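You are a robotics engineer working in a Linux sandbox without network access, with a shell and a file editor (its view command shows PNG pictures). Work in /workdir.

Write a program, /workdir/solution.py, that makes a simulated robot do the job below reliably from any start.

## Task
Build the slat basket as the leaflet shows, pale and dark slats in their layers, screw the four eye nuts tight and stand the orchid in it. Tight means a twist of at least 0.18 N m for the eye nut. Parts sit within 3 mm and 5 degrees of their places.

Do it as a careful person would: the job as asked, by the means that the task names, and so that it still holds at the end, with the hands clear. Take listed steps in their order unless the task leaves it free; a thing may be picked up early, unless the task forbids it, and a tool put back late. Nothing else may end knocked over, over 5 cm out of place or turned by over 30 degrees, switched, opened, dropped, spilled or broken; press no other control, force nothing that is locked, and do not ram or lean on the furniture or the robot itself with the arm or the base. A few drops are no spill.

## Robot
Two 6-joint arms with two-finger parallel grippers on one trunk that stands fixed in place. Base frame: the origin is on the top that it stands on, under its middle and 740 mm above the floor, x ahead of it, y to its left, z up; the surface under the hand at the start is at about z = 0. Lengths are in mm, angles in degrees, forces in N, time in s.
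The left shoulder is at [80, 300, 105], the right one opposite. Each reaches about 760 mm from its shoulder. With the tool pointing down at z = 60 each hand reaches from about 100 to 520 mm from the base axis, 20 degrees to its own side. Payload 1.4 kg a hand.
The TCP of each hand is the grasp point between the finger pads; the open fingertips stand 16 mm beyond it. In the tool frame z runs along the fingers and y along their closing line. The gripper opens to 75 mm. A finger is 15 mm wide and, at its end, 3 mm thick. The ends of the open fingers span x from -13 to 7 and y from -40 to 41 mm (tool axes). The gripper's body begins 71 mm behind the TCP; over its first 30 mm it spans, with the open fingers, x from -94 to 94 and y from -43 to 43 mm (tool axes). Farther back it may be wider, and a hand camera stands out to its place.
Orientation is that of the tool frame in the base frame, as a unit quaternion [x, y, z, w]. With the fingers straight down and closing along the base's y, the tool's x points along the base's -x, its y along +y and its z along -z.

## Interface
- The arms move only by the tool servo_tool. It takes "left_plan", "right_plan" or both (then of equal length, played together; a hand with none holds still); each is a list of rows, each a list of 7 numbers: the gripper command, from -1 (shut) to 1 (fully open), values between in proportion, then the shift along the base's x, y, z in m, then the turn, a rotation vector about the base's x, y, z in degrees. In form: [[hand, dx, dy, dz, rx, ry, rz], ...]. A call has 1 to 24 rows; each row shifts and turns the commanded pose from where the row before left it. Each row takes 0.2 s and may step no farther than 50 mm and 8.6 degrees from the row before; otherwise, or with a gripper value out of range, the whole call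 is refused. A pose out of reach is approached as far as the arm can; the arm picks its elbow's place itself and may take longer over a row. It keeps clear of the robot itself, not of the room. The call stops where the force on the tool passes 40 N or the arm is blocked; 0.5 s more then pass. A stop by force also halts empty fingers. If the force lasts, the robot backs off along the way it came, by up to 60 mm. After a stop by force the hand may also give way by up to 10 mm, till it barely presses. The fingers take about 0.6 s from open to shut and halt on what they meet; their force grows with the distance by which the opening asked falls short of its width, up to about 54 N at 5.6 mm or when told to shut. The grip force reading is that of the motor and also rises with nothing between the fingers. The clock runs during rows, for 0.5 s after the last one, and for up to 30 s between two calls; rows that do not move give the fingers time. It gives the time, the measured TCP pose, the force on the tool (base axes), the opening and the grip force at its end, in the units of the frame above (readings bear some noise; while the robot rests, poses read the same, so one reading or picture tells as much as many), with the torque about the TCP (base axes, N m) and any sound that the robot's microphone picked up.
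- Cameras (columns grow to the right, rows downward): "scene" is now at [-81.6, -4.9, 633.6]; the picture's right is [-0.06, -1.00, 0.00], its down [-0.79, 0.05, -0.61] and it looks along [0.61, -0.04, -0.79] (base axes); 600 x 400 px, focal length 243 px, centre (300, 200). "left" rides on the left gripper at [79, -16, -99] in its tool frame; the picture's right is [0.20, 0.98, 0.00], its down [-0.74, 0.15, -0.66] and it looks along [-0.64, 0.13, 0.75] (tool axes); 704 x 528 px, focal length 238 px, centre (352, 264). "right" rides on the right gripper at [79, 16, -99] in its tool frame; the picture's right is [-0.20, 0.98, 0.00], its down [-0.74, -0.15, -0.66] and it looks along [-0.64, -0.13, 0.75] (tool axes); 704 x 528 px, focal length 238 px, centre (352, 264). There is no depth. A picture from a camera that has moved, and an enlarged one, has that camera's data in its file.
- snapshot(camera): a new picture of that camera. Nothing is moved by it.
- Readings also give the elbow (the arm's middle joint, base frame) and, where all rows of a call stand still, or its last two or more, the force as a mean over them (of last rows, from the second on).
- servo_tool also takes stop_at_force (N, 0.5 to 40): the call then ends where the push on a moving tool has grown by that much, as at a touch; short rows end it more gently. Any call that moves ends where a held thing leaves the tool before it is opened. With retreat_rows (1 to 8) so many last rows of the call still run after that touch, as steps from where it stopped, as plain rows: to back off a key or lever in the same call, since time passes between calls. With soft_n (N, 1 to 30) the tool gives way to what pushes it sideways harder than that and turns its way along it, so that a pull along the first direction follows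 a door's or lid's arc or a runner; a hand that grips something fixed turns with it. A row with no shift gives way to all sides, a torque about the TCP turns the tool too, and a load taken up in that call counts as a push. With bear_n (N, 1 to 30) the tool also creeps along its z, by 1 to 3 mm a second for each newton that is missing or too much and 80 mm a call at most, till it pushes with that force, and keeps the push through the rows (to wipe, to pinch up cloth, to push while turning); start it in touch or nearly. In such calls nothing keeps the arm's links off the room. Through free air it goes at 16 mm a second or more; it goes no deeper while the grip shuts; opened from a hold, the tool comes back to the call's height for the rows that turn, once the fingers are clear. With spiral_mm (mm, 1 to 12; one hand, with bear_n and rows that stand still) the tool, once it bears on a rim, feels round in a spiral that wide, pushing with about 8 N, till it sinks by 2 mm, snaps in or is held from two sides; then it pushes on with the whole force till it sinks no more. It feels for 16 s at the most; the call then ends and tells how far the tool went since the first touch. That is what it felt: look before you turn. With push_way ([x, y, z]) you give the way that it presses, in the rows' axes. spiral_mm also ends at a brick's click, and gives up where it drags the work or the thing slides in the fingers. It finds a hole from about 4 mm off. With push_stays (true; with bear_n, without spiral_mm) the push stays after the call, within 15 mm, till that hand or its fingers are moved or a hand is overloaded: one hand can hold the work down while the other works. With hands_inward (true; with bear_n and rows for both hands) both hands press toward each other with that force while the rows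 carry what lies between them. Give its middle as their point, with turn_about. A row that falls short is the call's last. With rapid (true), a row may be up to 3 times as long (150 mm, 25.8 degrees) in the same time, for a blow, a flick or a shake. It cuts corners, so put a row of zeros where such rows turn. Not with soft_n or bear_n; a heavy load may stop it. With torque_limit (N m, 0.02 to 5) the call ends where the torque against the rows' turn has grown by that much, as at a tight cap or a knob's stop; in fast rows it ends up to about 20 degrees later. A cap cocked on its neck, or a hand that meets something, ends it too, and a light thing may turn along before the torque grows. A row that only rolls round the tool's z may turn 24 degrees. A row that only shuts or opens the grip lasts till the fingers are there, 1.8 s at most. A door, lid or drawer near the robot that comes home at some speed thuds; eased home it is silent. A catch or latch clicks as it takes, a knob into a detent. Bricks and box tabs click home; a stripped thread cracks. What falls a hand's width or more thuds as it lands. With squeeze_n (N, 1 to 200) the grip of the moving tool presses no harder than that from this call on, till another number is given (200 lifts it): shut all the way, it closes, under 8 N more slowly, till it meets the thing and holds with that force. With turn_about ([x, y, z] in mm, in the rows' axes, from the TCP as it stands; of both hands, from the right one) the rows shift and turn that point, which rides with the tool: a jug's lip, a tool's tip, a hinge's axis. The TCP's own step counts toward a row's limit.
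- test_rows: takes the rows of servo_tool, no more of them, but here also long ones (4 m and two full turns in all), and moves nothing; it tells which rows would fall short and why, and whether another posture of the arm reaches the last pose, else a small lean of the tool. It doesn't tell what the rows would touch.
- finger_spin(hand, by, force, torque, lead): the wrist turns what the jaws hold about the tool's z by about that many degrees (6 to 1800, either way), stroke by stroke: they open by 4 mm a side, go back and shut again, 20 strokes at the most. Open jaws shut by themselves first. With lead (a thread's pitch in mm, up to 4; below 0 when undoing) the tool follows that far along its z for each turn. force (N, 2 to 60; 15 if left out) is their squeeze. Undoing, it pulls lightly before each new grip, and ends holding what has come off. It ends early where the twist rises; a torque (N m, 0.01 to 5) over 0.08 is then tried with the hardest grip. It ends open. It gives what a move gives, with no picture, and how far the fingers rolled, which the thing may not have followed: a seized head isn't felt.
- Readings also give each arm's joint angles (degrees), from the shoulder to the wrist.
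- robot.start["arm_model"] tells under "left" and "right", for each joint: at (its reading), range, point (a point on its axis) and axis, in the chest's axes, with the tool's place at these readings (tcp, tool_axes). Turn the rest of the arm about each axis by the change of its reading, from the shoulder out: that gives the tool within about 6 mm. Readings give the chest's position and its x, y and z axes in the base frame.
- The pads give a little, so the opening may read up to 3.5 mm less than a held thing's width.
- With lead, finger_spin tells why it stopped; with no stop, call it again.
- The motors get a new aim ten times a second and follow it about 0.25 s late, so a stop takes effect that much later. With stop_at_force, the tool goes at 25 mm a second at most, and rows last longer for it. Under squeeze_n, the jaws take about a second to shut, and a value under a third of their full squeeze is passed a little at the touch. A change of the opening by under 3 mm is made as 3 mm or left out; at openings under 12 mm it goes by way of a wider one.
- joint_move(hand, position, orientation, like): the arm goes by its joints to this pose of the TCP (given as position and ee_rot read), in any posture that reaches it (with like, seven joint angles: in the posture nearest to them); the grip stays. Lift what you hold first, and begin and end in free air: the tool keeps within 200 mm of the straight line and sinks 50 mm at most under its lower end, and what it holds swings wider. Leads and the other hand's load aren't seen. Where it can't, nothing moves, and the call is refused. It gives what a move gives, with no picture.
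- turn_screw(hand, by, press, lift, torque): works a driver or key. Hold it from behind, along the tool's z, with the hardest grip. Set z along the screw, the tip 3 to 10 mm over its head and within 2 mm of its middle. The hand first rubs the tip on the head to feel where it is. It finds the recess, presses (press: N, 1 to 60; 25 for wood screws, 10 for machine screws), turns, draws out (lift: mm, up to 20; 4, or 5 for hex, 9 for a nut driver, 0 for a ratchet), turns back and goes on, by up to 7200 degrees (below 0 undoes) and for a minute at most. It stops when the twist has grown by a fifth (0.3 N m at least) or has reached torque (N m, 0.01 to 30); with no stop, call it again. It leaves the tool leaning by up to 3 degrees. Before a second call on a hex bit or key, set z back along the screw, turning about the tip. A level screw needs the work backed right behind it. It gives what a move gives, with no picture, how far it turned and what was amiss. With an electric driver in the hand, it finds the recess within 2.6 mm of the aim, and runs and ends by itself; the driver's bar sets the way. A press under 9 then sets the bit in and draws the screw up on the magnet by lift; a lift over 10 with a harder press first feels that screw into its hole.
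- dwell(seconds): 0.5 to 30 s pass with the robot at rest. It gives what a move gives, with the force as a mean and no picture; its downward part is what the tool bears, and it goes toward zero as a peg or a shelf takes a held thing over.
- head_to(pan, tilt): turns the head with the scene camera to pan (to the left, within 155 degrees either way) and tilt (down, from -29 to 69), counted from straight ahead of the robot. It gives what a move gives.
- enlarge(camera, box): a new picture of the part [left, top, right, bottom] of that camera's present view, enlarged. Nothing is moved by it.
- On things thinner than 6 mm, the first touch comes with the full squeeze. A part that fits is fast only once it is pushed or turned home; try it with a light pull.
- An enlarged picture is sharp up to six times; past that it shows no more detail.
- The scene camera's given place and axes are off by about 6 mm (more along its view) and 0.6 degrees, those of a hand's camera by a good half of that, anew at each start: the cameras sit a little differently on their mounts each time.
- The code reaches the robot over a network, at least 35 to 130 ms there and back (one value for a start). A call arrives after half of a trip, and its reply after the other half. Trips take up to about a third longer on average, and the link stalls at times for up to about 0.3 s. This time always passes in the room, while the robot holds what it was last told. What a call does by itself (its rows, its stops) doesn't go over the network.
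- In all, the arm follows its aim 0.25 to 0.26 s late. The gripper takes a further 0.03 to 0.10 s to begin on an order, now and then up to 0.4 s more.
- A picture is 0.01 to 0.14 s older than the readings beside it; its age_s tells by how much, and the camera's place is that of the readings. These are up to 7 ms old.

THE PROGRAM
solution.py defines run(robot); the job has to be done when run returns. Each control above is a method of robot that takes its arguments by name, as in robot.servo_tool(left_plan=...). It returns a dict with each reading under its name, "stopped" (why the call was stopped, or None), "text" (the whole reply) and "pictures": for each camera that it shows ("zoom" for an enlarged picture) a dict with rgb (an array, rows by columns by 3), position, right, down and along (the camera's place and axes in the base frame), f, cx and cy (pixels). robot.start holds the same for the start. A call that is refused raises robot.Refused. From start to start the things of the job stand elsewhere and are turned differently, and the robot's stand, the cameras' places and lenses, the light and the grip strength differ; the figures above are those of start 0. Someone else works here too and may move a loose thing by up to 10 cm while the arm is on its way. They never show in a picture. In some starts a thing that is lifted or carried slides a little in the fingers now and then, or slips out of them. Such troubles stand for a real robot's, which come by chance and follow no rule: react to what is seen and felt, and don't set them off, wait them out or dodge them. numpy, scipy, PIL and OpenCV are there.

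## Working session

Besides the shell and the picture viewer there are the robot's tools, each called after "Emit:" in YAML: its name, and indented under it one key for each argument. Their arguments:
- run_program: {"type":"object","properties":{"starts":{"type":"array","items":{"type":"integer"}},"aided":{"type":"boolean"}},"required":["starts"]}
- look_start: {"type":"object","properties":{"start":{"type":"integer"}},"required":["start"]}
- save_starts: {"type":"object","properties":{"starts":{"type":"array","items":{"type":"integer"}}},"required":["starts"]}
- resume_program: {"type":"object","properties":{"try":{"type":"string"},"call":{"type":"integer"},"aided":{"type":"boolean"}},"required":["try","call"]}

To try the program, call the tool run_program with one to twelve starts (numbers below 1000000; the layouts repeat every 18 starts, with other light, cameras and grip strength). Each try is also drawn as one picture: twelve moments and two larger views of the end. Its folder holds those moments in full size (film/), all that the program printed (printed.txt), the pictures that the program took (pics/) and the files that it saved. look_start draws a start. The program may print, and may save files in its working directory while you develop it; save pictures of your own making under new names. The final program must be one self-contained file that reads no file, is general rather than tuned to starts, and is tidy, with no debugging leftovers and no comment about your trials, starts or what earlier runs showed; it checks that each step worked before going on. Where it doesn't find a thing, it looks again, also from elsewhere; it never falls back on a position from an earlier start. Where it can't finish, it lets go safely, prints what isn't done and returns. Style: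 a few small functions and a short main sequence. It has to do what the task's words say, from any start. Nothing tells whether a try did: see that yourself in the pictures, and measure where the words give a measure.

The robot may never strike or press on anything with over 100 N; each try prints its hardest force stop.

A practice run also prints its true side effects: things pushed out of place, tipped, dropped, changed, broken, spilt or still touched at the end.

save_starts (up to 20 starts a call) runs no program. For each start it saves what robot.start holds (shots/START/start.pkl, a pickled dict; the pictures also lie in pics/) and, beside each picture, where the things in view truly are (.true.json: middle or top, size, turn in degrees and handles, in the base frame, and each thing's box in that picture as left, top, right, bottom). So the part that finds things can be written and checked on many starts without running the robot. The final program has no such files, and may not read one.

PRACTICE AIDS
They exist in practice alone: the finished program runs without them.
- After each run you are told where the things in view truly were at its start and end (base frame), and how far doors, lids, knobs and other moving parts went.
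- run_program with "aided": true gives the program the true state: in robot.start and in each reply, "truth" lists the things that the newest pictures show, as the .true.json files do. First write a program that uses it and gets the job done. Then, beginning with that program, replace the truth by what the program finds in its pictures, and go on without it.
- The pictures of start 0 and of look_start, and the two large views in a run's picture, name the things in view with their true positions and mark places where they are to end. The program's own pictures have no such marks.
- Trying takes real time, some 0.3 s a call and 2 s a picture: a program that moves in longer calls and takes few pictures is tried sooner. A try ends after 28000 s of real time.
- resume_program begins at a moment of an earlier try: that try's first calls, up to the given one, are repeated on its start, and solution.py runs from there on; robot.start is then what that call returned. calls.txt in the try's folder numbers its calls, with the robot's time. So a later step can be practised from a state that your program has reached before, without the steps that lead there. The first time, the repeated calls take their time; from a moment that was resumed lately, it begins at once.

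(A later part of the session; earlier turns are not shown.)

```bash
cd /workdir/dev && ls -la . src st && wc -l src/*.py && cat src/10_geometry.py src/20_vision.py
```

```text
.:
total 276
drwxr-xr-x 4 agent agent   4096 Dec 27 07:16 .
drwxr-xr-x 7 agent agent   4096 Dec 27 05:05 ..
-rw-r--r-- 1 agent agent   1945 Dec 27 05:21 armfit.py
-rw-r--r-- 1 agent agent   2627 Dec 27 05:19 ba.py
-rw-r--r-- 1 agent agent   1895 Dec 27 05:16 base.py
-rw-r--r-- 1 agent agent    982 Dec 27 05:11 data.py
-rw-r--r-- 1 agent agent   3782 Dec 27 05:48 devlib.py
-rw-r--r-- 1 agent agent   1658 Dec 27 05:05 e1.py
-rw-r--r-- 1 agent agent   2120 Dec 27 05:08 e2.py
-rw-r--r-- 1 agent agent   1287 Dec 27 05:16 e3.py
-rw-r--r-- 1 agent agent    646 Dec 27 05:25 e4.py
-rw-r--r-- 1 agent agent    384 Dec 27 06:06 ed.py
-rw-r--r-- 1 agent agent  34649 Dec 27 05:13 fits.pkl
-rw-r--r-- 1 agent agent 110852 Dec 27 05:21 fits2.pkl
-rw-r--r-- 1 agent agent    655 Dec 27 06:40 go.py
-rw-r--r-- 1 agent agent   1365 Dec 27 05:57 gt.py
-rw-r--r-- 1 agent agent   1436 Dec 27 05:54 gt2.py
-rw-r--r-- 1 agent agent   1121 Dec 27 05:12 jig.py
-rw-r--r-- 1 agent agent   2519 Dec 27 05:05 kin.py
-rw-r--r-- 1 agent agent    633 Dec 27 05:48 m1.py
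-rw-r--r-- 1 agent agent    692 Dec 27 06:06 maps.py
-rw-r--r-- 1 agent agent    701 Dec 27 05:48 mk.py
-rw-r--r-- 1 agent agent    537 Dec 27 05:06 mont.py
-rw-r--r-- 1 agent agent    733 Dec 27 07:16 nutlib.txt
-rw-r--r-- 1 agent agent   3432 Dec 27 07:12 off.py
-rw-r--r-- 1 agent agent    296 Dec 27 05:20 p.npy
-rw-r--r-- 1 agent agent    913 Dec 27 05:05 rec.py
drwxr-xr-x 2 agent agent   4096 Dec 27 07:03 src
drwxr-xr-x 2 agent agent   4096 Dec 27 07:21 st
-rw-r--r-- 1 agent agent    943 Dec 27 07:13 t.py
-rw-r--r-- 1 agent agent    993 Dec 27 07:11 t2.py
-rw-r--r-- 1 agent agent   9582 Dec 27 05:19 vis.py

src:
total 92
drwxr-xr-x 2 agent agent  4096 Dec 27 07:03 .
drwxr-xr-x 4 agent agent  4096 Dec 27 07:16 ..
-rw-r--r-- 1 agent agent  7022 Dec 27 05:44 10_geometry.py
-rw-r--r-- 1 agent agent 12008 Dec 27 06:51 20_vision.py
-rw-r--r-- 1 agent agent  9584 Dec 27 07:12 30_things.py
-rw-r--r-- 1 agent agent 12869 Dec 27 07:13 40_arm.py
-rw-r--r-- 1 agent agent  9992 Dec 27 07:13 50_site.py
-rw-r--r-- 1 agent agent  6904 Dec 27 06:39 60_survey.py
-rw-r--r-- 1 agent agent 11172 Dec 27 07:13 70_handling.py
-rw-r--r-- 1 agent agent  3035 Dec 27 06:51 80_basket.py

st:
total 3748
drwxr-xr-x 2 agent agent   4096 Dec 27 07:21 .
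drwxr-xr-x 4 agent agent   4096 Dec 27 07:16 ..
-rw-r--r-- 1 agent agent 552818 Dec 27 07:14 above_486.pkl
-rw-r--r-- 1 agent agent 553009 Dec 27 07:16 over_504.pkl
-rw-r--r-- 1 agent agent 553123 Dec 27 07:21 seated_596.pkl
-rw-r--r-- 1 agent agent 552800 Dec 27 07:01 stack0_462.pkl
-rw-r--r-- 1 agent agent 554013 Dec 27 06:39 state_start0_0.pkl
-rw-r--r-- 1 agent agent 494836 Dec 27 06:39 state_start7_0.pkl
-rw-r--r-- 1 agent agent 553128 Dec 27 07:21 stroke_589.pkl
  205 src/10_geometry.py
  239 src/20_vision.py
  185 src/30_things.py
  261 src/40_arm.py
  199 src/50_site.py
  135 src/60_survey.py
  238 src/70_handling.py
   63 src/80_basket.py
 1525 total
"""Builds the slat basket, screws its eye nuts tight and stands the orchid in it.

Lengths are in mm. Poses are 4 x 4 matrices, in the base frame unless told otherwise.
"""
import itertools

import cv2
import numpy as np
from scipy.spatial.transform import Rotation as Rot


class Mishap(Exception):
    """A step that did not work."""


# ---------------------------------------------------------------- geometry

AXES, DEG = np.eye(3), np.pi / 180


def rx(a):
    c, s = np.cos(a), np.sin(a)
    return np.array([[1, 0, 0], [0, c, -s], [0, s, c]])


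def ry(a):
    c, s = np.cos(a), np.sin(a)
    return np.array([[c, 0, s], [0, 1, 0], [-s, 0, c]])


def rz(a):
    c, s = np.cos(a), np.sin(a)
    return np.array([[c, -s, 0], [s, c, 0], [0, 0, 1]])


def pose(R=AXES, p=(0, 0, 0)):
    T = np.eye(4)
    T[:3, :3], T[:3, 3] = R, p
    return T


def shift(x=0.0, y=0.0, z=0.0):
    return pose(p=(x, y, z))


def level(x, y, z, yaw):
    return pose(rz(yaw), (x, y, z))


def inv(T):
    return pose(T[:3, :3].T, -T[:3, :3].T @ T[:3, 3])


def apply(T, P):
    return np.asarray(P, float) @ T[:3, :3].T + T[:3, 3]


def nudge(d):
    """The pose of a shift d[:3] and a rotation vector d[3:]."""
    return pose(Rot.from_rotvec(d[3:]).as_matrix(), d[:3])


def twist(T):
    return np.r_[T[:3, 3], Rot.from_matrix(T[:3, :3]).as_rotvec()]


def heading(T):
    return np.arctan2(T[1, 0], T[0, 0])


def apart(A, B):
    return np.linalg.norm(A[:3, 3] - B[:3, 3])


def turned(A, B):
    return np.linalg.norm(twist(inv(A) @ B)[3:])


def between(A, B, share):
    """The pose at this share of the straight way from A to B."""
    return A @ nudge(share * twist(inv(A) @ B))


def unit(v):
    return v / (np.linalg.norm(v, axis=-1, keepdims=True) + 1e-9)


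def grid(*ranges):
    return np.array(list(itertools.product(*ranges)), float)


def circle(radius, z=0.0, count=24):
    a = np.arange(count) * 2 * np.pi / count
    return np.c_[radius * np.cos(a), radius * np.sin(a), np.full(count, z)]


def corners(box):
    """The corners of a box given as middle and half size."""
    return box[:3] + box[3:6] * grid(*3 * [(-1, 1)])


def spread(mm, degrees):
    """The information of a pose that is known this well along and about each axis."""
    return np.diag(np.r_[np.ones(3) * mm, np.ones(3) * degrees * DEG] ** -2.0)


# ---------------------------------------------------------------- the arms' build

SIDE = {"left": 1.0, "right": -1.0}
FOOT = {hand: np.array([60.0, 300.0 * side, 105.0]) for hand, side in SIDE.items()}
UPPER, FORE, WRIST, HAND, CRANK, FORE_BEND = 264.0, 252.3, 74.0, 166.3, 44.0, 13.76 * DEG
LOW = np.array([-148.0, -88.0, 2.0, -88.0, 2.0, -118.0]) * DEG
HIGH = np.array([173.0, 118.0, 175.0, 88.0, 178.0, 118.0]) * DEG
OPEN, TIP = 75.0, 16.0
FINGER = np.array([[16, -4, 6.5, 3], [6, -12.5, 7, 5], [-12, -25, 7.5, 11], [-39, -45, 8, 22], [-58, -85, 8, 27],
                   [-70, -85, 8, 23]])  # cuts through a finger: z, least x, most x, thickness
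PALM = np.array([[-37, 0, -82, 57, 43, 19], [-44, 0, -115, 33, 33, 14]], float)


def chain(hand, q):
    """The places and axes of the six joints, and the tool's pose, at the joint angles q."""
    s, R = SIDE[hand], rz(-SIDE[hand] * q[0])
    shoulder = FOOT[hand] + 20.0 * R[:, 0]
    elbow = shoulder + UPPER * (R @ ry(q[1]))[:, 2]
    wrist = elbow + FORE * (R @ ry(q[1] + q[2] - FORE_BEND))[:, 2]
    W = R @ ry(q[1] + q[2] + q[3])
    H = W @ rx(-s * (q[4] - np.pi / 2)) @ rz(-s * q[5])
    knuckle = wrist + WRIST * W[:, 2]
    places = np.array([FOOT[hand], shoulder, elbow, wrist, knuckle, knuckle])
    axes = np.array([-s * AXES[2], R[:, 1], R[:, 1], R[:, 1], -s * W[:, 0], -s * H[:, 2]])
    return places, axes, pose(H, knuckle + H @ [CRANK, 0, HAND])


def fk(hand, q):
    return chain(hand, q)[2]


def ik(hand, T):
    """The joint angles for a tool pose; beyond the links' length the elbow comes out straight."""
    s = SIDE[hand]
    knuckle = T[:3, 3] - T[:3, :3] @ [CRANK, 0, HAND] - FOOT[hand]
    azimuth = np.arctan2(knuckle[1], knuckle[0])
    R = rz(-azimuth) @ T[:3, :3]
    pitch = np.arctan2(R[0, 2], R[2, 2]) % (2 * np.pi)
    r, z = np.hypot(*knuckle[:2]) - 20.0 - WRIST * np.sin(pitch), knuckle[2] - WRIST * np.cos(pitch)
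    bend = np.arccos(np.clip((r * r + z * z - UPPER ** 2 - FORE ** 2) / (2 * UPPER * FORE), -1, 1))
    lift = np.arctan2(r, z) - np.arctan2(FORE * np.sin(bend), UPPER + FORE * np.cos(bend))
    return np.array([-s * azimuth, lift, bend + FORE_BEND, pitch - lift - bend - FORE_BEND,
                     np.pi / 2 + s * np.arcsin(np.clip(R[1, 2], -1, 1)), -s * np.arctan2(R[1, 0], R[1, 1])])


def leeway(q):
    """Degrees left to the nearest joint limit or to a nearly straight elbow."""
    return min((q - LOW).min(), (HIGH - q).min(), q[2] - FORE_BEND - 0.25) / DEG


def weight_torques(hand, q):
    """What the links' weight puts on each joint, in N m."""
    places, axes, T = chain(hand, q)
    middles = np.array([places[1:3].mean(0), places[2:4].mean(0), places[3], places[4], apply(T, [-35, 0, -95])])
    borne = np.array([1.4, 1.0, 0.4, 0.4, 0.7]) * (np.arange(6)[:, None] <= [1, 2, 2, 3, 5])
    lever = borne @ middles - borne.sum(1, keepdims=True) * places
    return -9.81e-3 * (axes[:, 0] * lever[:, 1] - axes[:, 1] * lever[:, 0])


def pointing(yaw, tilt, lean=0.0):
    """The tool's axes with the fingers tilted from straight down toward this yaw (degrees)."""
    return rz(yaw * DEG) @ ry((180 - tilt) * DEG) @ rx(lean * DEG)


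def finger_cut(z, count):
    """Points round the cut at z through the finger on the +y side, with shut jaws."""
    least, most, thick = (np.interp(-z, -FINGER[:, 0], FINGER[:, k]) for k in (1, 2, 3))
    return grid(np.linspace(least, most, count), (0, thick), [z])


def both_fingers(points, opening):
    one = points + np.eye(points.shape[1])[1] * opening / 2
    return one, one * (1 - 2 * np.eye(points.shape[1])[1])


def hand_hulls(opening):
    """The gripper as convex parts in the tool's frame."""
    parts = [np.r_[finger_cut(a, 2), finger_cut(b, 2)] for a, b in zip(FINGER[:, 0], FINGER[1:, 0])]
    return [f for part in parts for f in both_fingers(part, opening)] + [corners(box) for box in PALM]


def balls(points, radius):
    return np.c_[points, np.full(len(points), radius)]


FINGER_BALLS = balls(np.concatenate([finger_cut(z, 3 + int(16 - z) // 9) for z in (16, 12, 7, 1, *range(-6, -71, -8))]), 0)
PALM_BALLS = np.r_[balls(grid(np.linspace(-86, 6, 8), np.linspace(-35, 35, 6), (-79, -93)), 9),
                   balls(grid([-44], [0], (-115, -140, -165)), 36)]


def hand_balls(hand, opening):
    """The gripper, its camera and the camera's boom as balls in the tool's frame."""
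    lens = [79, -16 * SIDE[hand], -101]
    return np.r_[(*both_fingers(FINGER_BALLS, opening), PALM_BALLS, balls(np.linspace([-14, 0, -125], lens, 12), 8),
                  balls([lens], 17))]


def link_balls(places):
    return balls(np.concatenate([np.linspace(a, b, 6) for a, b in zip(places[1:4], places[2:5])]), 48)


# ---------------------------------------------------------------- pictures

TABLE, PALE, DARK, GREY, LEAF, BLACK, ANY = range(7)
HUES = np.array([[0.0, 0.0], [0.29, 0.22], [0.45, 0.15], [0.11, -0.12], [-0.2, 0.6]], np.float32)


def chroma(rgb, blur=0.8):
    light = np.log(cv2.GaussianBlur(rgb.astype(np.float32), (0, 0), blur) + 4)
    return light[..., :2] - light[..., 1:]


def table_hue(rgb):
    """The hue of the table, which is the greenest large thing under a hand."""
    hue = chroma(rgb, 1.5)[:220].reshape(-1, 2)
    return np.median(hue[hue[:, 0] < np.percentile(hue[:, 0], 30) + 0.04], axis=0)


def given_pose(picture):
    axes = Rot.from_matrix(np.array([picture["right"], picture["down"], picture["along"]]).T)
    return pose(axes.as_matrix(), picture["position"])


def pixels(image, uv):
    flat = uv.reshape(-1, uv.shape[-2], 2).astype(np.float32)
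    out = cv2.remap(image, flat[..., 0], flat[..., 1], cv2.INTER_LINEAR, borderMode=cv2.BORDER_REPLICATE)
    return out.reshape(uv.shape[:-1] + image.shape[2:])


class Lens:
    """A camera at its pose, and the parts of its picture that are hidden."""

    def __init__(self, picture, camera):
        self.f, self.centre = picture["f"], np.array([picture["cx"], picture["cy"]]) - 0.5
        self.pose, self.hidden = camera, np.zeros(picture["rgb"].shape[:2], np.uint8)

    def project(self, P):
        return self.f * P[..., :2] / np.maximum(P[..., 2:], 1.0) + self.centre

    def spots(self, P):
        """Where points of the base frame lie in the picture."""
        return self.project(apply(inv(self.pose), P))

    def rays(self, uv):
        return np.concatenate([(uv - self.centre) / self.f, np.ones_like(uv[..., :1])], -1)

    def ground(self, uv, z):
        """Where the rays of these pixels come down to the height z."""
        rays = self.rays(np.asarray(uv, float)) @ self.pose[:3, :3].T
        return self.pose[:3, 3] + rays * (z - self.pose[2, 3]) / np.minimum(rays[..., 2:], -1e-3)

    def shows(self, uv, border=3):
        h, w = self.hidden.shape
        u, v = np.moveaxis(np.round(np.clip(uv, -1, 9999)).astype(int), -1, 0)
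        inside = (u >= border) & (v >= border) & (u < w - border) & (v < h - border)
        return inside & (self.hidden[v.clip(0, h - 1), u.clip(0, w - 1)] == 0)

    def hide(self, points, margin=1.0):
        """Leave out what the hull of these points covers, widened by a margin (mm)."""
        P = apply(inv(self.pose), points)
        P = P[P[:, 2] > 5]
        if len(P) > 2:
            hull = cv2.convexHull(np.clip(self.project(P), -9999, 9999).astype(np.int32))
            cv2.fillConvexPoly(self.hidden, hull, 1)
            cv2.polylines(self.hidden, [hull], True, 1, int(min(2 * margin * self.f / P[:, 2].mean(), 200)) + 3)


class View(Lens):
    """A picture, with each pixel's likeness to the table, the two woods, grey things, leaves and black mesh."""

    def __init__(self, picture, camera, tint):
        super().__init__(picture, camera)
        self.rgb = picture["rgb"].astype(np.float32)
        hue = chroma(self.rgb) - tint
        far = np.stack([((hue[..., 0] - a) / 0.06) ** 2 + ((hue[..., 1] - b) / 0.09) ** 2 for a, b in HUES])
        like = np.exp(-0.5 * np.minimum(far - far.min(0), 40)).astype(np.float32)
        like, light = like / like.sum(0), self.rgb.mean(-1)
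        table = np.median(np.append(light[like[TABLE] > 0.7], 90))
        mesh = cv2.GaussianBlur(cv2.morphologyEx(light, cv2.MORPH_OPEN, np.ones((5, 5))), (0, 0), 0.8) / table
        red = np.clip((self.rgb[..., 0] - self.rgb[..., 1]) / table / 0.08 - 0.5, 0, 1)
        self.like = np.dstack([*like, np.clip((0.62 - mesh) / 0.17, 0, 1) * (1 - red)]).astype(np.float32)

    def lens(self):
        """The view without its picture, which takes much room."""
        lens = Lens({"f": self.f, "cx": 0, "cy": 0, "rgb": self.rgb}, self.pose)
        lens.centre, lens.hidden = self.centre, self.hidden
        return lens

    def tone(self, tone, uv):
        return pixels(self.like[..., tone], uv)


# ---------------------------------------------------------------- outlines
# A rim is a point on a body's outline, the outline's direction there and the way out of the body.

BEVEL = 1.0


def first_hit(boxes, eye, rays):
    """For each ray, the run to the first box (rows: middle, half size, tone) and that box's tone."""
    rays = np.where(np.abs(rays) < 1e-9, 1e-9, rays)[:, None]
    a, b = (boxes[:, :3] - boxes[:, 3:6] - eye) / rays, (boxes[:, :3] + boxes[:, 3:6] - eye) / rays
    near, far = np.minimum(a, b).max(-1), np.maximum(a, b).min(-1)
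    near = np.where((near < far) & (far > 0), near, np.inf)
    run = near.min(1)
    return run, np.where(np.isfinite(run), boxes[near.argmin(1), 6], TABLE).astype(int)


def rounded(core, way, hint, radius, eye):
    """The rims where the line of sight grazes a round edge about these core points."""
    out = unit(np.cross(way, core - eye))
    out = out * np.where((out * hint).sum(-1, keepdims=True) < 0, -1, 1)
    return np.stack([core + radius * out, np.broadcast_to(way, core.shape), out], 1)


def box_rims(box, eye, step, thin):
    """A box's outline, but for the edges behind a face that is seen under a thinner angle than this."""
    middle, half = box[:3], box[3:6] - BEVEL
    beyond = {(axis, sign): sign * (eye[axis] - middle[axis]) - half[axis] for axis in range(3) for sign in (-1, 1)}
    out, far = [np.zeros((0, 3, 3))], np.linalg.norm(eye - middle)
    for (axis, i, j), si, sj in itertools.product(itertools.permutations(range(3)), (-1, 1), (-1, 1)):
        if beyond[i, si] > 0 >= beyond[j, sj] and (j != 2 or 2 * half[j] * beyond[i, si] > thin * far ** 2):
            t = np.linspace(1.5 - half[axis], half[axis] - 1.5, max(3, int(2 * half[axis] / step)))
            corner = si * AXES[i] + sj * AXES[j]
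            out.append(rounded(middle + corner * half + t[:, None] * AXES[axis], AXES[axis], corner, BEVEL, eye))
    return np.concatenate(out)


def cone_rims(foot, top, radii, eye, count):
    """The two sides of an upright cylinder or slim cone."""
    core, side = np.linspace(foot, top, count), np.cross(AXES[2], np.subtract(foot, eye))
    return np.concatenate([rounded(core, AXES[2], s * side, np.linspace(*radii, count)[:, None], eye) for s in (-1, 1)])


def end_rims(radius, z, up, eye, count=36):
    """The round edge of a body's upper (up = 1) or lower (-1) end, where it is part of the outline."""
    out, core = circle(1, 0, count), circle(radius, z, count)
    keep = (((eye - core) * out).sum(1) > 0) != (up * (eye[2] - z) > 0)
    return rounded(core, np.cross(AXES[2], out), out + up * AXES[2], 0, eye)[keep]


def normals(view, X, rims):
    """Rims of a body at X (camera frame): their places, their pixels and their outward ways in the picture."""
    P = apply(X, rims[:, 0])
    uv = view.project(P)
    along, outward = (view.project(P + 0.1 * rims[:, k] @ X[:3, :3].T) - uv for k in (1, 2))
    n = unit(along[:, ::-1] * [1, -1])
    return P, uv, n * np.sign((n * outward).sum(1, keepdims=True))


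def outline(view, X, boxes, posts=(), step=4.0, first=0):
    """The visible rims of boxes (from the first on) and grey posts at X, with the tones inside and outside of them."""
    eye = inv(X)[:3, 3]
    parts = [(box_rims(box, eye, step, 4.0 / view.f), box[6]) for box in boxes[first:]]
    parts += [(cone_rims(foot, top, (radius, radius), eye, 7), GREY) for foot, top, radius in posts]
    rims = np.concatenate([r for r, _ in parts])
    inner = np.concatenate([np.full(len(r), tone, int) for r, tone in parts])
    P, uv, n = normals(view, X, rims)
    keep = (P[:, 2] > 20) & view.shows(uv) & (first_hit(boxes, eye, rims[:, 0] + 0.6 * rims[:, 2] - eye)[0] > 0.99)
    outer = [first_hit(boxes, eye, view.rays(uv + (s + 0.5 * view.f / P[:, 2:]) * n) @ X[:3, :3])[1] for s in (0.5, 3.0)]
    keep &= (outer[0] == outer[1]) & (outer[0] != inner)
    return rims[keep], inner[keep], outer[0][keep]


def plain_outline(view, X, rims, tone):
    keep = view.shows(view.project(apply(X, rims[:, 0])))
    return rims[keep], np.full(keep.sum(), tone), np.full(keep.sum(), ANY)


def contrast(view, uv, n, inner, outer, offsets):
    """How well each rim's two tones meet at these offsets along its normal, from 0 to 1."""
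    def tones(steps):
        return sum(pixels(view.like, uv[:, None] + (offsets + s)[:, None] * n[:, None]) for s in steps) / len(steps)

    within, beyond, rows = tones((-1.2, -2.4)), tones((1.2, 2.4)), np.arange(len(uv))
    other = np.where(outer[:, None] == ANY, 1 - beyond[rows, :, inner], beyond[rows, :, np.minimum(outer, GREY)])
    return within[rows, :, inner] * other


def match(view, uv, n, inner, outer, reach):
    """The offset of the picture's edge from each rim, and a weight for it."""
    offsets, near = np.arange(-reach, reach + 0.01, 0.5), np.arange(-2.5, 2.51, 0.25)
    good = contrast(view, uv, n, inner, outer, offsets)
    rough = offsets[(good * np.exp(-0.5 * (offsets / reach) ** 2)).argmax(1)]
    line = uv[:, None] + (rough[:, None] + near)[..., None] * n[:, None]
    change = pixels(view.rgb, line + 0.7 * n[:, None]) - pixels(view.rgb, line - 0.7 * n[:, None])
    wood_on_table = ((outer == TABLE) & (inner != GREY))[:, None]
    slope = np.where(wood_on_table, change[..., 1] - change[..., 0], np.linalg.norm(change, axis=-1))
    slope = np.maximum(slope - 0.55 * slope.max(1, keepdims=True), 0) + 1e-9
    offset = rough + (slope * near).sum(1) / slope.sum(1)
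    return offset, good.max(1) * (good.max(1) > 0.25) * view.shows(uv + offset[:, None] * n)


class Fit:
    """A body moved from a guess till its edges lie on the picture's.

    prior is the information on the guess in the body's frame. Gives the pose, the information
    that the picture added, the number of rims in view and the share of them that was found."""

    def __init__(self, view, guess, edges, prior, reaches=(8, 4, 2)):
        start = X = inv(view.pose) @ guess
        self.gained, self.share, self.count = np.zeros((6, 6)), 0.0, 0
        for reach in reaches:
            rims, inner, outer = edges(view, X)
            if len(rims) < 8:
                self.share = 0.0
                break
            _, uv, n = normals(view, X, rims)
            offset, weight = match(view, uv, n, inner, outer, reach)
            for scale in reach * np.array([0.7, 0.4, 0.3, 0.3]):
                P = apply(X, rims[:, 0])
                miss = offset + ((uv - view.project(P)) * n).sum(1)
                g = view.f / P[:, 2:] * np.c_[n, -(n * P[:, :2]).sum(1) / P[:, 2]] @ X[:3, :3]
                J, w = np.c_[g, np.cross(rims[:, 0], g)], weight / (1 + (miss / scale) ** 2) ** 2
                self.gained = J.T @ (w[:, None] * J)
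                X = X @ nudge(np.linalg.solve(self.gained + prior, J.T @ (w * miss) - prior @ twist(inv(start) @ X)))
            self.share, self.count = np.mean((weight > 0) & (np.abs(miss) < 0.75 * reach)), len(rims)
        self.seen, self.pose = X, view.pose @ X


def best_fit(view, guesses, edges, prior, reaches=(8, 4, 2)):
    return max((Fit(view, guess, edges, prior, reaches) for guess in guesses), key=lambda fit: fit.share)


def slide(view, guess, edges, reach):
    """Swing a body about the camera by up to reach pixels, to where its outline falls best on the picture."""
    X = inv(view.pose) @ guess
    rims, inner, outer = edges(view, X)
    if len(rims) < 8:
        return guess
    some = slice(None, None, len(rims) // 250 + 1)
    _, uv, n = normals(view, X, rims[some])
    moves, rows = grid(*2 * [np.arange(-reach, reach + 1, 2.0)]), np.arange(len(uv))
    soft = cv2.GaussianBlur(view.like, (0, 0), 1.5)
    own = pixels(soft, (uv - 3 * n)[:, None] + moves)[rows, :, inner[some]]
    other = pixels(soft, (uv + 3 * n)[:, None] + moves)[rows, :, np.minimum(outer[some], GREY)]
    a, b = unit(view.rays(uv.mean(0) + np.array([[0, 0], moves[(own * other).sum(0).argmax()]])))
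    return view.pose @ nudge(np.r_[0, 0, 0, np.cross(a, b)]) @ X
```

```bash
cd /workdir/dev && cat src/30_things.py src/40_arm.py
```

```text
# ---------------------------------------------------------------- the things of the job

SLAT = np.array([0, 0, 0, 80.1, 8.85, 7.0])
BOARD_TOP, ROD_PLACE, ROD_TOP, ROD_RADIUS, PITCH_OF_LAYERS = 7.8, 62.0, 128.8, 2.8, 14.0
FLOOR_TOP = BOARD_TOP + 2 * PITCH_OF_LAYERS
RODS = grid((-ROD_PLACE, ROD_PLACE), (-ROD_PLACE, ROD_PLACE), [ROD_TOP])
JIG_BOXES = np.array(
    [[0, 0, BOARD_TOP / 2, 108.1, 108.1, BOARD_TOP / 2, PALE]]
    + [[a * 79.7, b * 63.1, BOARD_TOP + 6, 7, 18.1, 6, PALE] for a in (-1, 1) for b in (-1, 1)]
    + [[a * 63.3, b * 88.2, BOARD_TOP + 6, 23.3, 7, 6, PALE] for a in (-1, 1) for b in (-1, 1)]
    + [[a * ROD_PLACE, 0, BOARD_TOP + 7, 8.8, 80.2, 7, DARK] for a in (-1, 1)]
    + [[0, b * 27, FLOOR_TOP - 7, 70.5, 6.6, 7, DARK] for b in (-1, 0, 1)])
BASE_BOXES_FROM = 9
THREADS = [(rod - [0, 0, 16], rod - [0, 0, 2], ROD_RADIUS) for rod in RODS]
RING, TUBE, COLLAR, COLLAR_TOP, NUT_FOOT = 11.0, 3.0, 9.0, -15.0, -25.0  # heights from the ring's middle
POT_FOOT, POT_WAIST, POT_RIM, POT_HEIGHT, ORCHID_HEIGHT = 21.0, 22.5, 26.0, 73.0, 146.0


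def nut_distance(P):
    """How far points in an eye nut's frame lie outside of it."""
    x, y, z = np.moveaxis(P, -1, 0)
    ring = np.hypot(np.hypot(x, z) - RING, y) - TUBE
    side = np.hypot(x, y) - COLLAR + np.maximum(z - COLLAR_TOP, 0)
    return np.minimum(ring, np.maximum(side, np.maximum(NUT_FOOT - z, z - COLLAR_TOP - 3.5)))


def pot_edges(view, X):
    eye = inv(X)[:3, 3]
    return plain_outline(view, X, np.r_[cone_rims((0, 0, 2), (0, 0, 52), (POT_FOOT, POT_WAIST), eye, 16),
                                        end_rims(POT_FOOT, 0, -1, eye)], BLACK)


class Kind:
    """A sort of loose thing in one pose of rest; inside are points on it at rest, outside points on the bench round it."""

    def __init__(self, name, tone, box, rest, inside, outside):
        self.name, self.tone, self.box, self.rest = name, tone, np.array(box, float), rest
        self.inside, self.outside = inside, outside
        self.skin = self.box[:3] + grid(*(np.linspace(-half, half, 2 + int(half / 4)) for half in self.box[3:]))

    def likeness(self, view, P):
        uv = view.spots(P)
        return np.where(view.shows(uv), view.tone(self.tone, uv), 0.4).astype(np.float32)

    def closely(self, view, T):
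        """The pose from a close view, in which even the bench's height may be found a little off."""
        return T


class Outlined(Kind):
    """A kind that is found by its outline, after moves (along, across, yaw) have been tried from a likely spot."""

    def __init__(self, edges, moves, *rest):
        super().__init__(*rest)
        self.edges, self.moves = edges, moves

    def find(self, view, spot):
        """The resting pose near this spot that agrees best with the picture, and how well."""
        along, across, yaw = self.moves.T[..., None]

        def likeness(P):
            flat = spot[0] + 1j * spot[1] + np.exp(1j * yaw) * (P[:, 0] + along + 1j * (P[:, 1] + across))
            return self.likeness(view, np.dstack([flat.real, flat.imag, np.broadcast_to(P[:, 2], flat.shape)])).mean(1)

        scores = likeness(self.inside) - likeness(self.outside)
        along, across, yaw = self.moves[scores.argmax()]
        guess = level(spot[0], spot[1], 0, yaw) @ shift(along, across) @ self.rest
        if scores.max() < 0.45:
            return guess, 0.0
        reach = np.clip(4 * view.f / apart(view.pose, guess), 3, 16)
        fit = Fit(view, guess, self.edges, resting(guess), (reach, reach, max(reach / 2, 2), 2))
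        return fit.pose, scores.max() * fit.share * (fit.share > 0.5)

    def closely(self, view, T):
        return Fit(view, T, self.edges, resting(T, height=3.0), (6, 4, 3, 2)).pose


def nut_votes(T, eye, P):
    """For the rays through the points P: where a nut at T looks grey (+) and where what lies round it shows (-).

    What faces the bench mirrors it and tells nothing."""
    P = apply(inv(T), P)
    rays = unit(P - apply(inv(T), eye))
    along = (P[..., None, :] + np.arange(-21, 22, 1.4)[:, None] * rays[..., None, :]).astype(np.float32)
    gaps = nut_distance(along)
    hit = np.take_along_axis(along, (gaps < 0).argmax(-1)[..., None, None], -2)
    normal = unit(nut_distance(hit + 0.3 * AXES) - nut_distance(hit - 0.3 * AXES))
    upward = (rays - 2 * (rays * normal).sum(-1, keepdims=True) * normal) @ T[2, :3] > -0.2
    grey, around = (gaps.min(-1) < 0) & upward, (gaps.min(-1) > 0) & (gaps.min(-1) < 5)
    return (grey / max(grey.sum(), 1) - 1.5 * around / around.sum()).astype(np.float32)


class Nuts(Kind):
    def find(self, view, spot):
        """The resting pose near this spot that agrees best with the picture, and how well."""
        T = level(spot[0], spot[1], 0, 0) @ self.rest
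        T, score = self.match(view, shift(*(T[:3, 3] - apply(T, self.box[:3]))[:2]) @ T, 2.5, 7, range(0, 360, 15))
        return self.match(view, T, 1.0, 4, range(-12, 13, 4)) if score > 0.35 else (T, 0.0)

    def match(self, view, T, cell, reach, turns):
        """Try these turns about the vertical and shifts by up to reach cells across the line of sight."""
        eye, middle = view.pose[:3, 3], apply(T, self.box[:3])
        side = unit(np.cross(middle - eye, AXES[2]))
        ways, count = cell * np.array([side, unit(np.cross(middle - eye, side))]), int(24 / cell) + reach
        P = middle + np.dstack(np.mgrid[-count:count + 1, -count:count + 1]) @ ways
        poses = [level(*middle, turn * DEG) @ shift(*-middle) @ T for turn in turns]
        patch, window = self.likeness(view, P), P[reach:-reach, reach:-reach]
        scores = np.array([cv2.matchTemplate(patch, nut_votes(X, eye, window), cv2.TM_CCORR) for X in poses])
        weights = scores - scores.max() + 0.02
        near = np.argwhere(weights > 0)
        near = near[np.abs(near - np.unravel_index(scores.argmax(), scores.shape)).max(1) <= 2]
        k, *place = np.average(near, 0, weights[tuple(near.T)])
        moved = view.ground(view.spots(middle + (np.array(place) - reach) @ ways), middle[2])
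        return level(*moved, np.interp(k, range(len(turns)), turns) * DEG) @ shift(*-middle) @ T, scores.max()


def slat_kind(name, tone):
    beside = np.r_[grid(range(-60, 61, 24), (-21, 21), [7]), grid((-96, -91, 91, 96), [0], [7])]
    return Outlined(lambda view, X: outline(view, X, np.r_[SLAT, tone][None], step=2.5),
                    grid(range(-72, 73, 6), (-4, 0, 4), np.arange(0, 180, 3) * DEG),
                    name, tone, SLAT, shift(z=7), grid(np.linspace(-76, 76, 10), (-5, 5), [7]), beside)


SLATS = {PALE: slat_kind("pale slat", PALE), DARK: slat_kind("dark slat", DARK)}
NUT_BOX = [0, 0, -5.5, 14, 9, 19.5]
NUT = Nuts("eye nut", GREY, NUT_BOX, pose(ry(-102 * DEG) @ rz(90 * DEG), (0, 0, 5.3)),
           np.r_[circle(RING, 6, 10), grid((15, 20), (-3, 3), [15])], circle(27, 0, 12) + [5, 0, 0])
UPRIGHT_NUT = Nuts("eye nut", GREY, NUT_BOX, shift(z=-NUT_FOOT),
                   circle(RING, 0, 10)[:, [0, 2, 1]] - [0, 0, NUT_FOOT], circle(27, 0, 12))
ORCHID = Outlined(pot_edges, grid(range(-60, 61, 3), range(-60, 61, 3), [0]),
                  "orchid", BLACK, [0, 0, ORCHID_HEIGHT / 2, 36, 36, ORCHID_HEIGHT / 2], pose(),
                  np.concatenate([circle(17, z, 6) for z in (3, 15, 30, 45)]),
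                  np.concatenate([circle(r, z, 12) for r, z in ((28, 0), (36, 0), (33, 30))]))

STOCK = {SLATS[PALE]: 8, SLATS[DARK]: 6, NUT: 4, ORCHID: 1}


class Thing:
    def __init__(self, kind, T, score=1.0):
        self.kind, self.pose, self.score, self.failures = kind, T, score, 0

    def covers(self, point, margin):
        return (np.abs(apply(inv(self.pose), point) - self.kind.box[:3]) < self.kind.box[3:] + margin).all()

    def clashes(self, other):
        line = np.linspace(-1, 1, 9)[:, None] * AXES[0] * (other.kind.box[3] - 5) + other.kind.box[:3]
        return any(self.covers(point, 3) for point in apply(other.pose, line))


def likely_spots(view, tone, centre, radius, cell=3.0):
    """Places on the table where this tone stands out from its surroundings, the clearest first."""
    steps = np.arange(-radius, radius + 1, cell)
    P = np.dstack([*np.meshgrid(centre[0] + steps, centre[1] + steps), np.full((len(steps),) * 2, 7.0)])
    uv = view.spots(P)
    shown = view.shows(uv) & (np.linalg.norm(P - view.pose[:3, 3], axis=-1) < 2.4 * view.pose[2, 3])
    like = np.where(shown, view.tone(tone, uv), 0).astype(np.float32)
    peak = cv2.GaussianBlur(like, (0, 0), 7 / cell) - cv2.GaussianBlur(like, (0, 0), 35 / cell)
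    tops = (peak > 0.25) & (peak == cv2.dilate(peak, np.ones((11, 11))))
    return P[tops][np.argsort(-peak[tops])]


def resting(T, height=1.2):
    """The information, in a thing's own frame, that it rests on the table near the pose T."""
    axes = np.kron(np.eye(2), T[:3, :3])
    return axes.T @ spread([8, 8, height], [0.3, 0.3, 8]) @ axes


def on_the_bench(view, kind, T):
    """Whether the bench shows round a thing, as it does not round a drawing of it."""
    uv = view.spots(apply(T @ inv(kind.rest), kind.outside * [1.2, 1.2, 0]))
    return view.shows(uv) @ (view.tone(TABLE, uv) - 0.25) > 0


def sightings(view, kind, centre, radius):
    """The things of one kind that a view shows on the table round this centre."""
    found = []
    for spot in likely_spots(view, kind.tone, centre, radius)[:40]:
        if any(thing.covers(spot, 12) for thing in found):
            continue
        T, score = kind.find(view, spot)
        if score > 0 and on_the_bench(view, kind, T):
            found.append(Thing(kind, T, score))
    return found


# ---------------------------------------------------------------- an arm

APEX = np.array([6.0, 1.5, TIP])  # the fingertip's corner that the hand's camera sees foremost
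JOINTS, STAND, CAMERA = slice(0, 18), slice(18, 24), slice(24, 30)
USUAL_ERRORS = np.r_[np.zeros(6), 0, 0.08, 0.08, 0.55, 1.5, 0, 0, 0, 0, 0.15, 0, 0, np.zeros(12)]
ERROR_RANGES = np.r_[0.7, 1.2, 1.2, 4, 3, 4,  # the joints' offsets
                     0.01, 0.06, 0.1, 0.3, 0.6, 0.01,  # their sag for each N m
                     0.01, 0.1, 0.01, 0.2, 0.1, 0.05,  # their play toward the load
                     20, 6, 4, DEG, DEG, 1e-4,  # the foot's shift and lean
                     2.5, 2.5, 5, 0.35 * DEG, 0.35 * DEG, 0.35 * DEG]  # the camera's place on the hand
JOINT_PLAY = np.array([0.15, 0.06, 0.06, 0.08, 0.1, 0.1]) * DEG
RUN_UP = np.array([1.2, 0, 0, 0, 1.5, 1.5]) * DEG


class Arm:
    """One arm. Its motors' readings are off by errors that are learnt from pictures.

    Methods take and give true poses; aim is the pose, as the motors read it, that they were last sent to."""

    def __init__(self, robot, hand):
        self.robot, self.hand, self.reply = robot, hand, robot.start
        self.picture = robot.start["pictures"][hand]
        self.tint, self.mount = table_hue(self.picture["rgb"]), inv(self.read()) @ given_pose(self.picture)
        self.expected, self.certainty = USUAL_ERRORS.copy(), np.diag(ERROR_RANGES ** -2.0)
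        self.aim, self.opening, self.held, self.mask_margin = self.read(), OPEN, None, 7.0
        self.set_errors(USUAL_ERRORS)

    def set_errors(self, errors):
        self.errors, self.foot = errors, FOOT[self.hand] + errors[STAND][:3]
        self.stand = shift(*FOOT[self.hand]) @ nudge(errors[STAND]) @ shift(*-FOOT[self.hand])
        self.camera = self.mount @ nudge(errors[CAMERA])

    def value(self, name):
        return np.array(self.reply[f"{self.hand}_{name}"], float)

    def read(self):
        return pose(Rot.from_quat(self.value("ee_rot")).as_matrix(), self.value("position"))

    def error_terms(self, q):
        load = weight_torques(self.hand, q + DEG * self.errors[:6])
        return DEG * np.c_[np.eye(6), np.diag(load), np.diag(np.tanh(load / 0.05))]

    def true_joints(self, q):
        return q + self.error_terms(q) @ self.errors[JOINTS]

    def motor_joints(self, true):
        q = true - DEG * self.errors[:6]
        for _ in range(2):
            q = q + true - self.true_joints(q)
        return q

    def chain(self, q):
        places, axes, T = chain(self.hand, q)
        return apply(self.stand, places), axes @ self.stand[:3, :3].T, self.stand @ T

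    def fk(self, q):
        return self.stand @ fk(self.hand, q)

    def ik(self, T):
        return ik(self.hand, inv(self.stand) @ T)

    def joints(self):
        return self.true_joints(ik(self.hand, self.read()))

    def where(self):
        return self.fk(self.joints())

    def leeway(self, q):
        return min(leeway(q), leeway(q - DEG * self.errors[:6]))

    def lens(self, T, opening):
        """What the hand's camera would see from this tool pose."""
        lens = Lens(self.picture, T @ self.camera)
        for hull in hand_hulls(opening):
            lens.hide(apply(T, hull))
        return lens

    def zoom_box(self, T, points, margin):
        """The part of the picture that holds these points, with a margin in pixels."""
        h, w = self.picture["rgb"].shape[:2]
        uv = Lens(self.picture, T @ self.camera).spots(points).clip(0, [w, h])
        low, high = uv.min(0) - margin, uv.max(0) + margin
        size = np.array([4, 3]) * int(np.clip(max((high - low) / [4, 3]), w / 24 + 1, w / 4))
        corner = np.clip((low + high - size) / 2, 0, [w, h] - size).astype(int)
        return [*corner.tolist(), *(corner + size).tolist()]

    def shoot(self, box=None):
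        if box is None:
            return self.robot.snapshot(camera=self.hand)["pictures"][self.hand]
        return self.robot.enlarge(camera=self.hand, box=box)["pictures"]["zoom"]

    def look(self, points=None, margin=12):
        """A view from the hand's camera, enlarged to these points if any are given, with the hand left out."""
        T = self.where()
        view = View(self.shoot(None if points is None else self.zoom_box(T, points, margin)),
                    T @ self.camera, self.tint)
        for hull in hand_hulls(self.value("width")):
            view.hide(apply(T, hull), self.mask_margin)
        DEV.view(self, view)  #DBG
        return view

    def play(self, joints, **options):
        """Send the motors through these joint angles, one row each. Gives the reason of a stop, if any."""
        rows, grip = [], float(np.clip(2 * self.opening / OPEN - 1, -1, 1))
        for T in (fk(self.hand, q) for q in joints):
            step = np.round(T[:3, 3] - self.aim[:3, 3], 1)
            turn = np.round(Rot.from_matrix(T[:3, :3] @ self.aim[:3, :3].T).as_rotvec(degrees=True), 2)
            self.aim = pose(Rot.from_rotvec(turn * DEG).as_matrix() @ self.aim[:3, :3], self.aim[:3, 3] + step)
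            rows.append([grip, *(step / 1000).tolist(), *turn.tolist()])
        for first in range(0, len(rows), 24):
            self.reply = self.robot.servo_tool(**{self.hand + "_plan": rows[first:first + 24]}, **options)
            if self.reply["stopped"]:
                self.aim = self.read()
                say("stop", self.hand, self.reply["stopped"])  #DBG
                return self.reply["stopped"]
        return None

    def paced(self, waypoints, steps):
        """Motor joint angles along true waypoints, the tool going so many mm a row (and turning to match)."""
        joints = np.array([ik(self.hand, self.aim)] + [self.motor_joints(q) for q in waypoints])
        poses = [fk(self.hand, q) for q in joints]
        rows = [max(apart(A, B), 300 * turned(A, B), 150 * np.abs(a - b).max()) / step + 1e-6
                for A, B, a, b, step in zip(poses, poses[1:], joints, joints[1:], np.resize(steps, len(waypoints)))]
        clock = np.r_[0, np.cumsum(rows)]
        ticks = np.linspace(0, clock[-1], int(clock[-1]) + 2)[1:]
        return list(np.array([np.interp(ticks, clock, column) for column in joints.T]).T)

    def follow(self, waypoints, steps, **options):
        joints = self.paced(waypoints, steps)
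        stop = self.play(joints + joints[-1:], **options)
        if stop:
            raise Mishap(f"the {self.hand} arm was stopped: {stop}")

    def line_to(self, T):
        start = self.fk(self.true_joints(ik(self.hand, self.aim)))
        return [self.ik(between(start, T, share)) for share in np.linspace(0, 1, 9)[1:]]

    def straight(self, T, step=10.0, **options):
        self.follow(self.line_to(T), step, **options)

    def set_jaws(self, opening, **options):
        self.opening = opening
        self.play([ik(self.hand, self.aim)] * 3, **options)
        return float(self.value("width"))

    def settle(self, T, step, within):
        """Go straight to T, and send the motors farther where the tool is left behind."""
        self.straight(T, step)
        for _ in range(2):
            say("  settle", self.where()[:3, 3] - T[:3, 3], self.value("contact_force"))  #DBG
            if apart(self.where(), T) > within:
                self.aim = between(self.aim, self.read(), 0.8)
                self.straight(T, 2.0)

    def arrive(self, T, within, marks=((0, 0, 0),), tries=4):
        """Come down to T with each joint turning the same way every time, and make up for what friction holds back,
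        till these points of the tool's frame stand over their places."""
        for _ in range(tries):
            self.follow([self.ik(shift(z=10) @ T) + RUN_UP, self.ik(shift(z=3) @ T), self.ik(T)], [8, 4, 2])
            off = np.linalg.norm((apply(self.where(), marks) - apply(T, marks)) * [1, 1, 0.35], axis=1).max()
            say("  arrive", off, (apply(self.where(), marks) - apply(T, marks)).ravel())  #DBG
            self.aim = between(self.aim, self.read(), np.clip(off / 3, 0.4, 0.9))
            if off < within:
                break


# ---------------------------------------------------------------- calibration

def twists_of(places, axes, B):
    """The motions, in the frame B, of a unit turn about each of these axes, as columns."""
    places, axes = apply(inv(B), places), axes @ B[:3, :3]
    return np.c_[np.cross(places, axes), axes].T


def motions_of(T, B):
    """The motions, in the frame B, of unit shifts along and turns about the axes of T, as columns."""
    turns = twists_of(np.tile(T[:3, 3], (3, 1)), T[:3, :3].T, B)
    return np.c_[np.r_[turns[3:], np.zeros((3, 3))], turns]


def pose_doubt(arm, q, B):
    """The covariance, in the frame B, that the joints' play gives to what the hand's camera sees."""
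    J = twists_of(*arm.chain(q)[:2], B) * JOINT_PLAY
    return J @ J.T + np.linalg.inv(spread(0.25, 0.04))


class Calibration:
    """Finds the arms' errors and the jig's pose that agree best with all sightings of the jig."""

    def __init__(self, arms):
        self.arms, self.sights, self.jig = arms, [], None

    def add(self, arm, fit, rounds=2):
        if self.jig is None:
            self.jig = level(*fit.pose[:2, 3], 0, heading(fit.pose))
        doubt = np.linalg.inv(fit.gained + spread(30, 10)) + pose_doubt(arm, arm.joints(), fit.pose)
        self.sights.append((arm, ik(arm.hand, arm.read()), fit.seen, np.linalg.inv(doubt)))
        for _ in range(rounds):
            self.improve()

    def residual(self, arm, q, seen):
        """How far the jig should lie from where it was seen, and how that changes with the arm's errors."""
        places, axes, T = arm.chain(arm.true_joints(q))
        camera = T @ arm.camera
        J = np.c_[twists_of(places, axes, self.jig) @ arm.error_terms(q),
                  motions_of(shift(*arm.foot), self.jig), motions_of(camera, self.jig)]
        return twist(inv(camera @ seen) @ self.jig), -J

    def improve(self):
        own = {arm: slice(3 + 30 * k, 33 + 30 * k) for k, arm in enumerate(self.arms)}
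        H, g = 1e-9 * np.eye(63), np.zeros(63)
        for arm in self.arms:
            H[own[arm], own[arm]], g[own[arm]] = arm.certainty, arm.certainty @ (arm.expected - arm.errors)
        for arm, q, seen, weight in self.sights:
            J = np.c_[np.eye(6)[:, [0, 1, 5]], np.zeros((6, 60))]
            miss, J[:, own[arm]] = self.residual(arm, q, seen)
            weight = weight / np.sqrt(1 + miss @ weight @ miss / 30)
            H, g = H + J.T @ weight @ J, g - J.T @ weight @ miss
        step = np.linalg.solve(H, g)
        self.jig = self.jig @ level(step[0], step[1], 0, step[2])
        for arm in self.arms:
            arm.set_errors(arm.errors + step[own[arm]])


def fingertips(arm):
    return np.concatenate(both_fingers(APEX[None], arm.value("width")))


def apex_pixel(bright, expected, way):
    """The foremost point of the dark finger that points this way near the expected pixel."""
    uv = np.dstack(np.meshgrid(np.arange(bright.shape[1]), np.arange(bright.shape[0])))
    near, ahead = np.linalg.norm(uv - expected, axis=-1) < 0.13 * bright.shape[1], (uv - expected) @ way
    finger, behind = np.percentile(bright[near & (ahead < 0)], 4), np.median(bright[near])
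    _, labels, stats, _ = cv2.connectedComponentsWithStats((near & (bright < 0.6 * finger + 0.4 * behind)).astype(np.uint8))
    dark = labels == 1 + stats[1:, cv2.CC_STAT_AREA].argmax()
    tip = uv[dark & (ahead > ahead[dark].max() - 2.5)].mean(0)
    return tip + way * (ahead[dark].max() - (tip - expected) @ way + 0.5)


def learn_fingertips(arm, pictures):
    """Correct the camera's place on the hand by the fingertips, the one thing that is dark in all these pictures."""
    bright = cv2.GaussianBlur(np.sort([p["rgb"].max(-1) for p in pictures], axis=0)[-2].astype(np.float32), (0, 0), 1)
    tips = fingertips(arm)

    def spots(error, points=tips):
        return Lens(pictures[0], arm.mount @ nudge(error)).spots(points)

    error = arm.errors[CAMERA]
    ways = unit(spots(error) - spots(error, tips * [0, 1.1, 0]))
    found = np.array([apex_pixel(bright, spot, way) for spot, way in zip(spots(error), ways)])
    DEV.tips(arm, bright, found)  #DBG
    J = np.array([(spots(error + 1e-4 * e) - spots(error)).ravel() / 1e-4 for e in np.eye(6)]).T
    miss, noise = (found - spots(error)).ravel() + J @ error, 0.6 * pictures[0]["f"] / 800
    weight = np.linalg.inv(noise ** 2 * np.eye(4) + 0.3 ** 2 * J[:, :3] @ J[:, :3].T)
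    certainty = arm.certainty[CAMERA, CAMERA] + J.T @ weight @ J
    estimate = np.linalg.solve(certainty, J.T @ weight @ miss)
    if (miss - J @ estimate) @ weight @ miss < 40:
        arm.expected[CAMERA], arm.certainty[CAMERA, CAMERA], arm.mask_margin = estimate, certainty, 1.5
    say("tips", arm.hand, error[:3], estimate[:3], (miss - J @ estimate) @ weight @ miss)  #DBG
```

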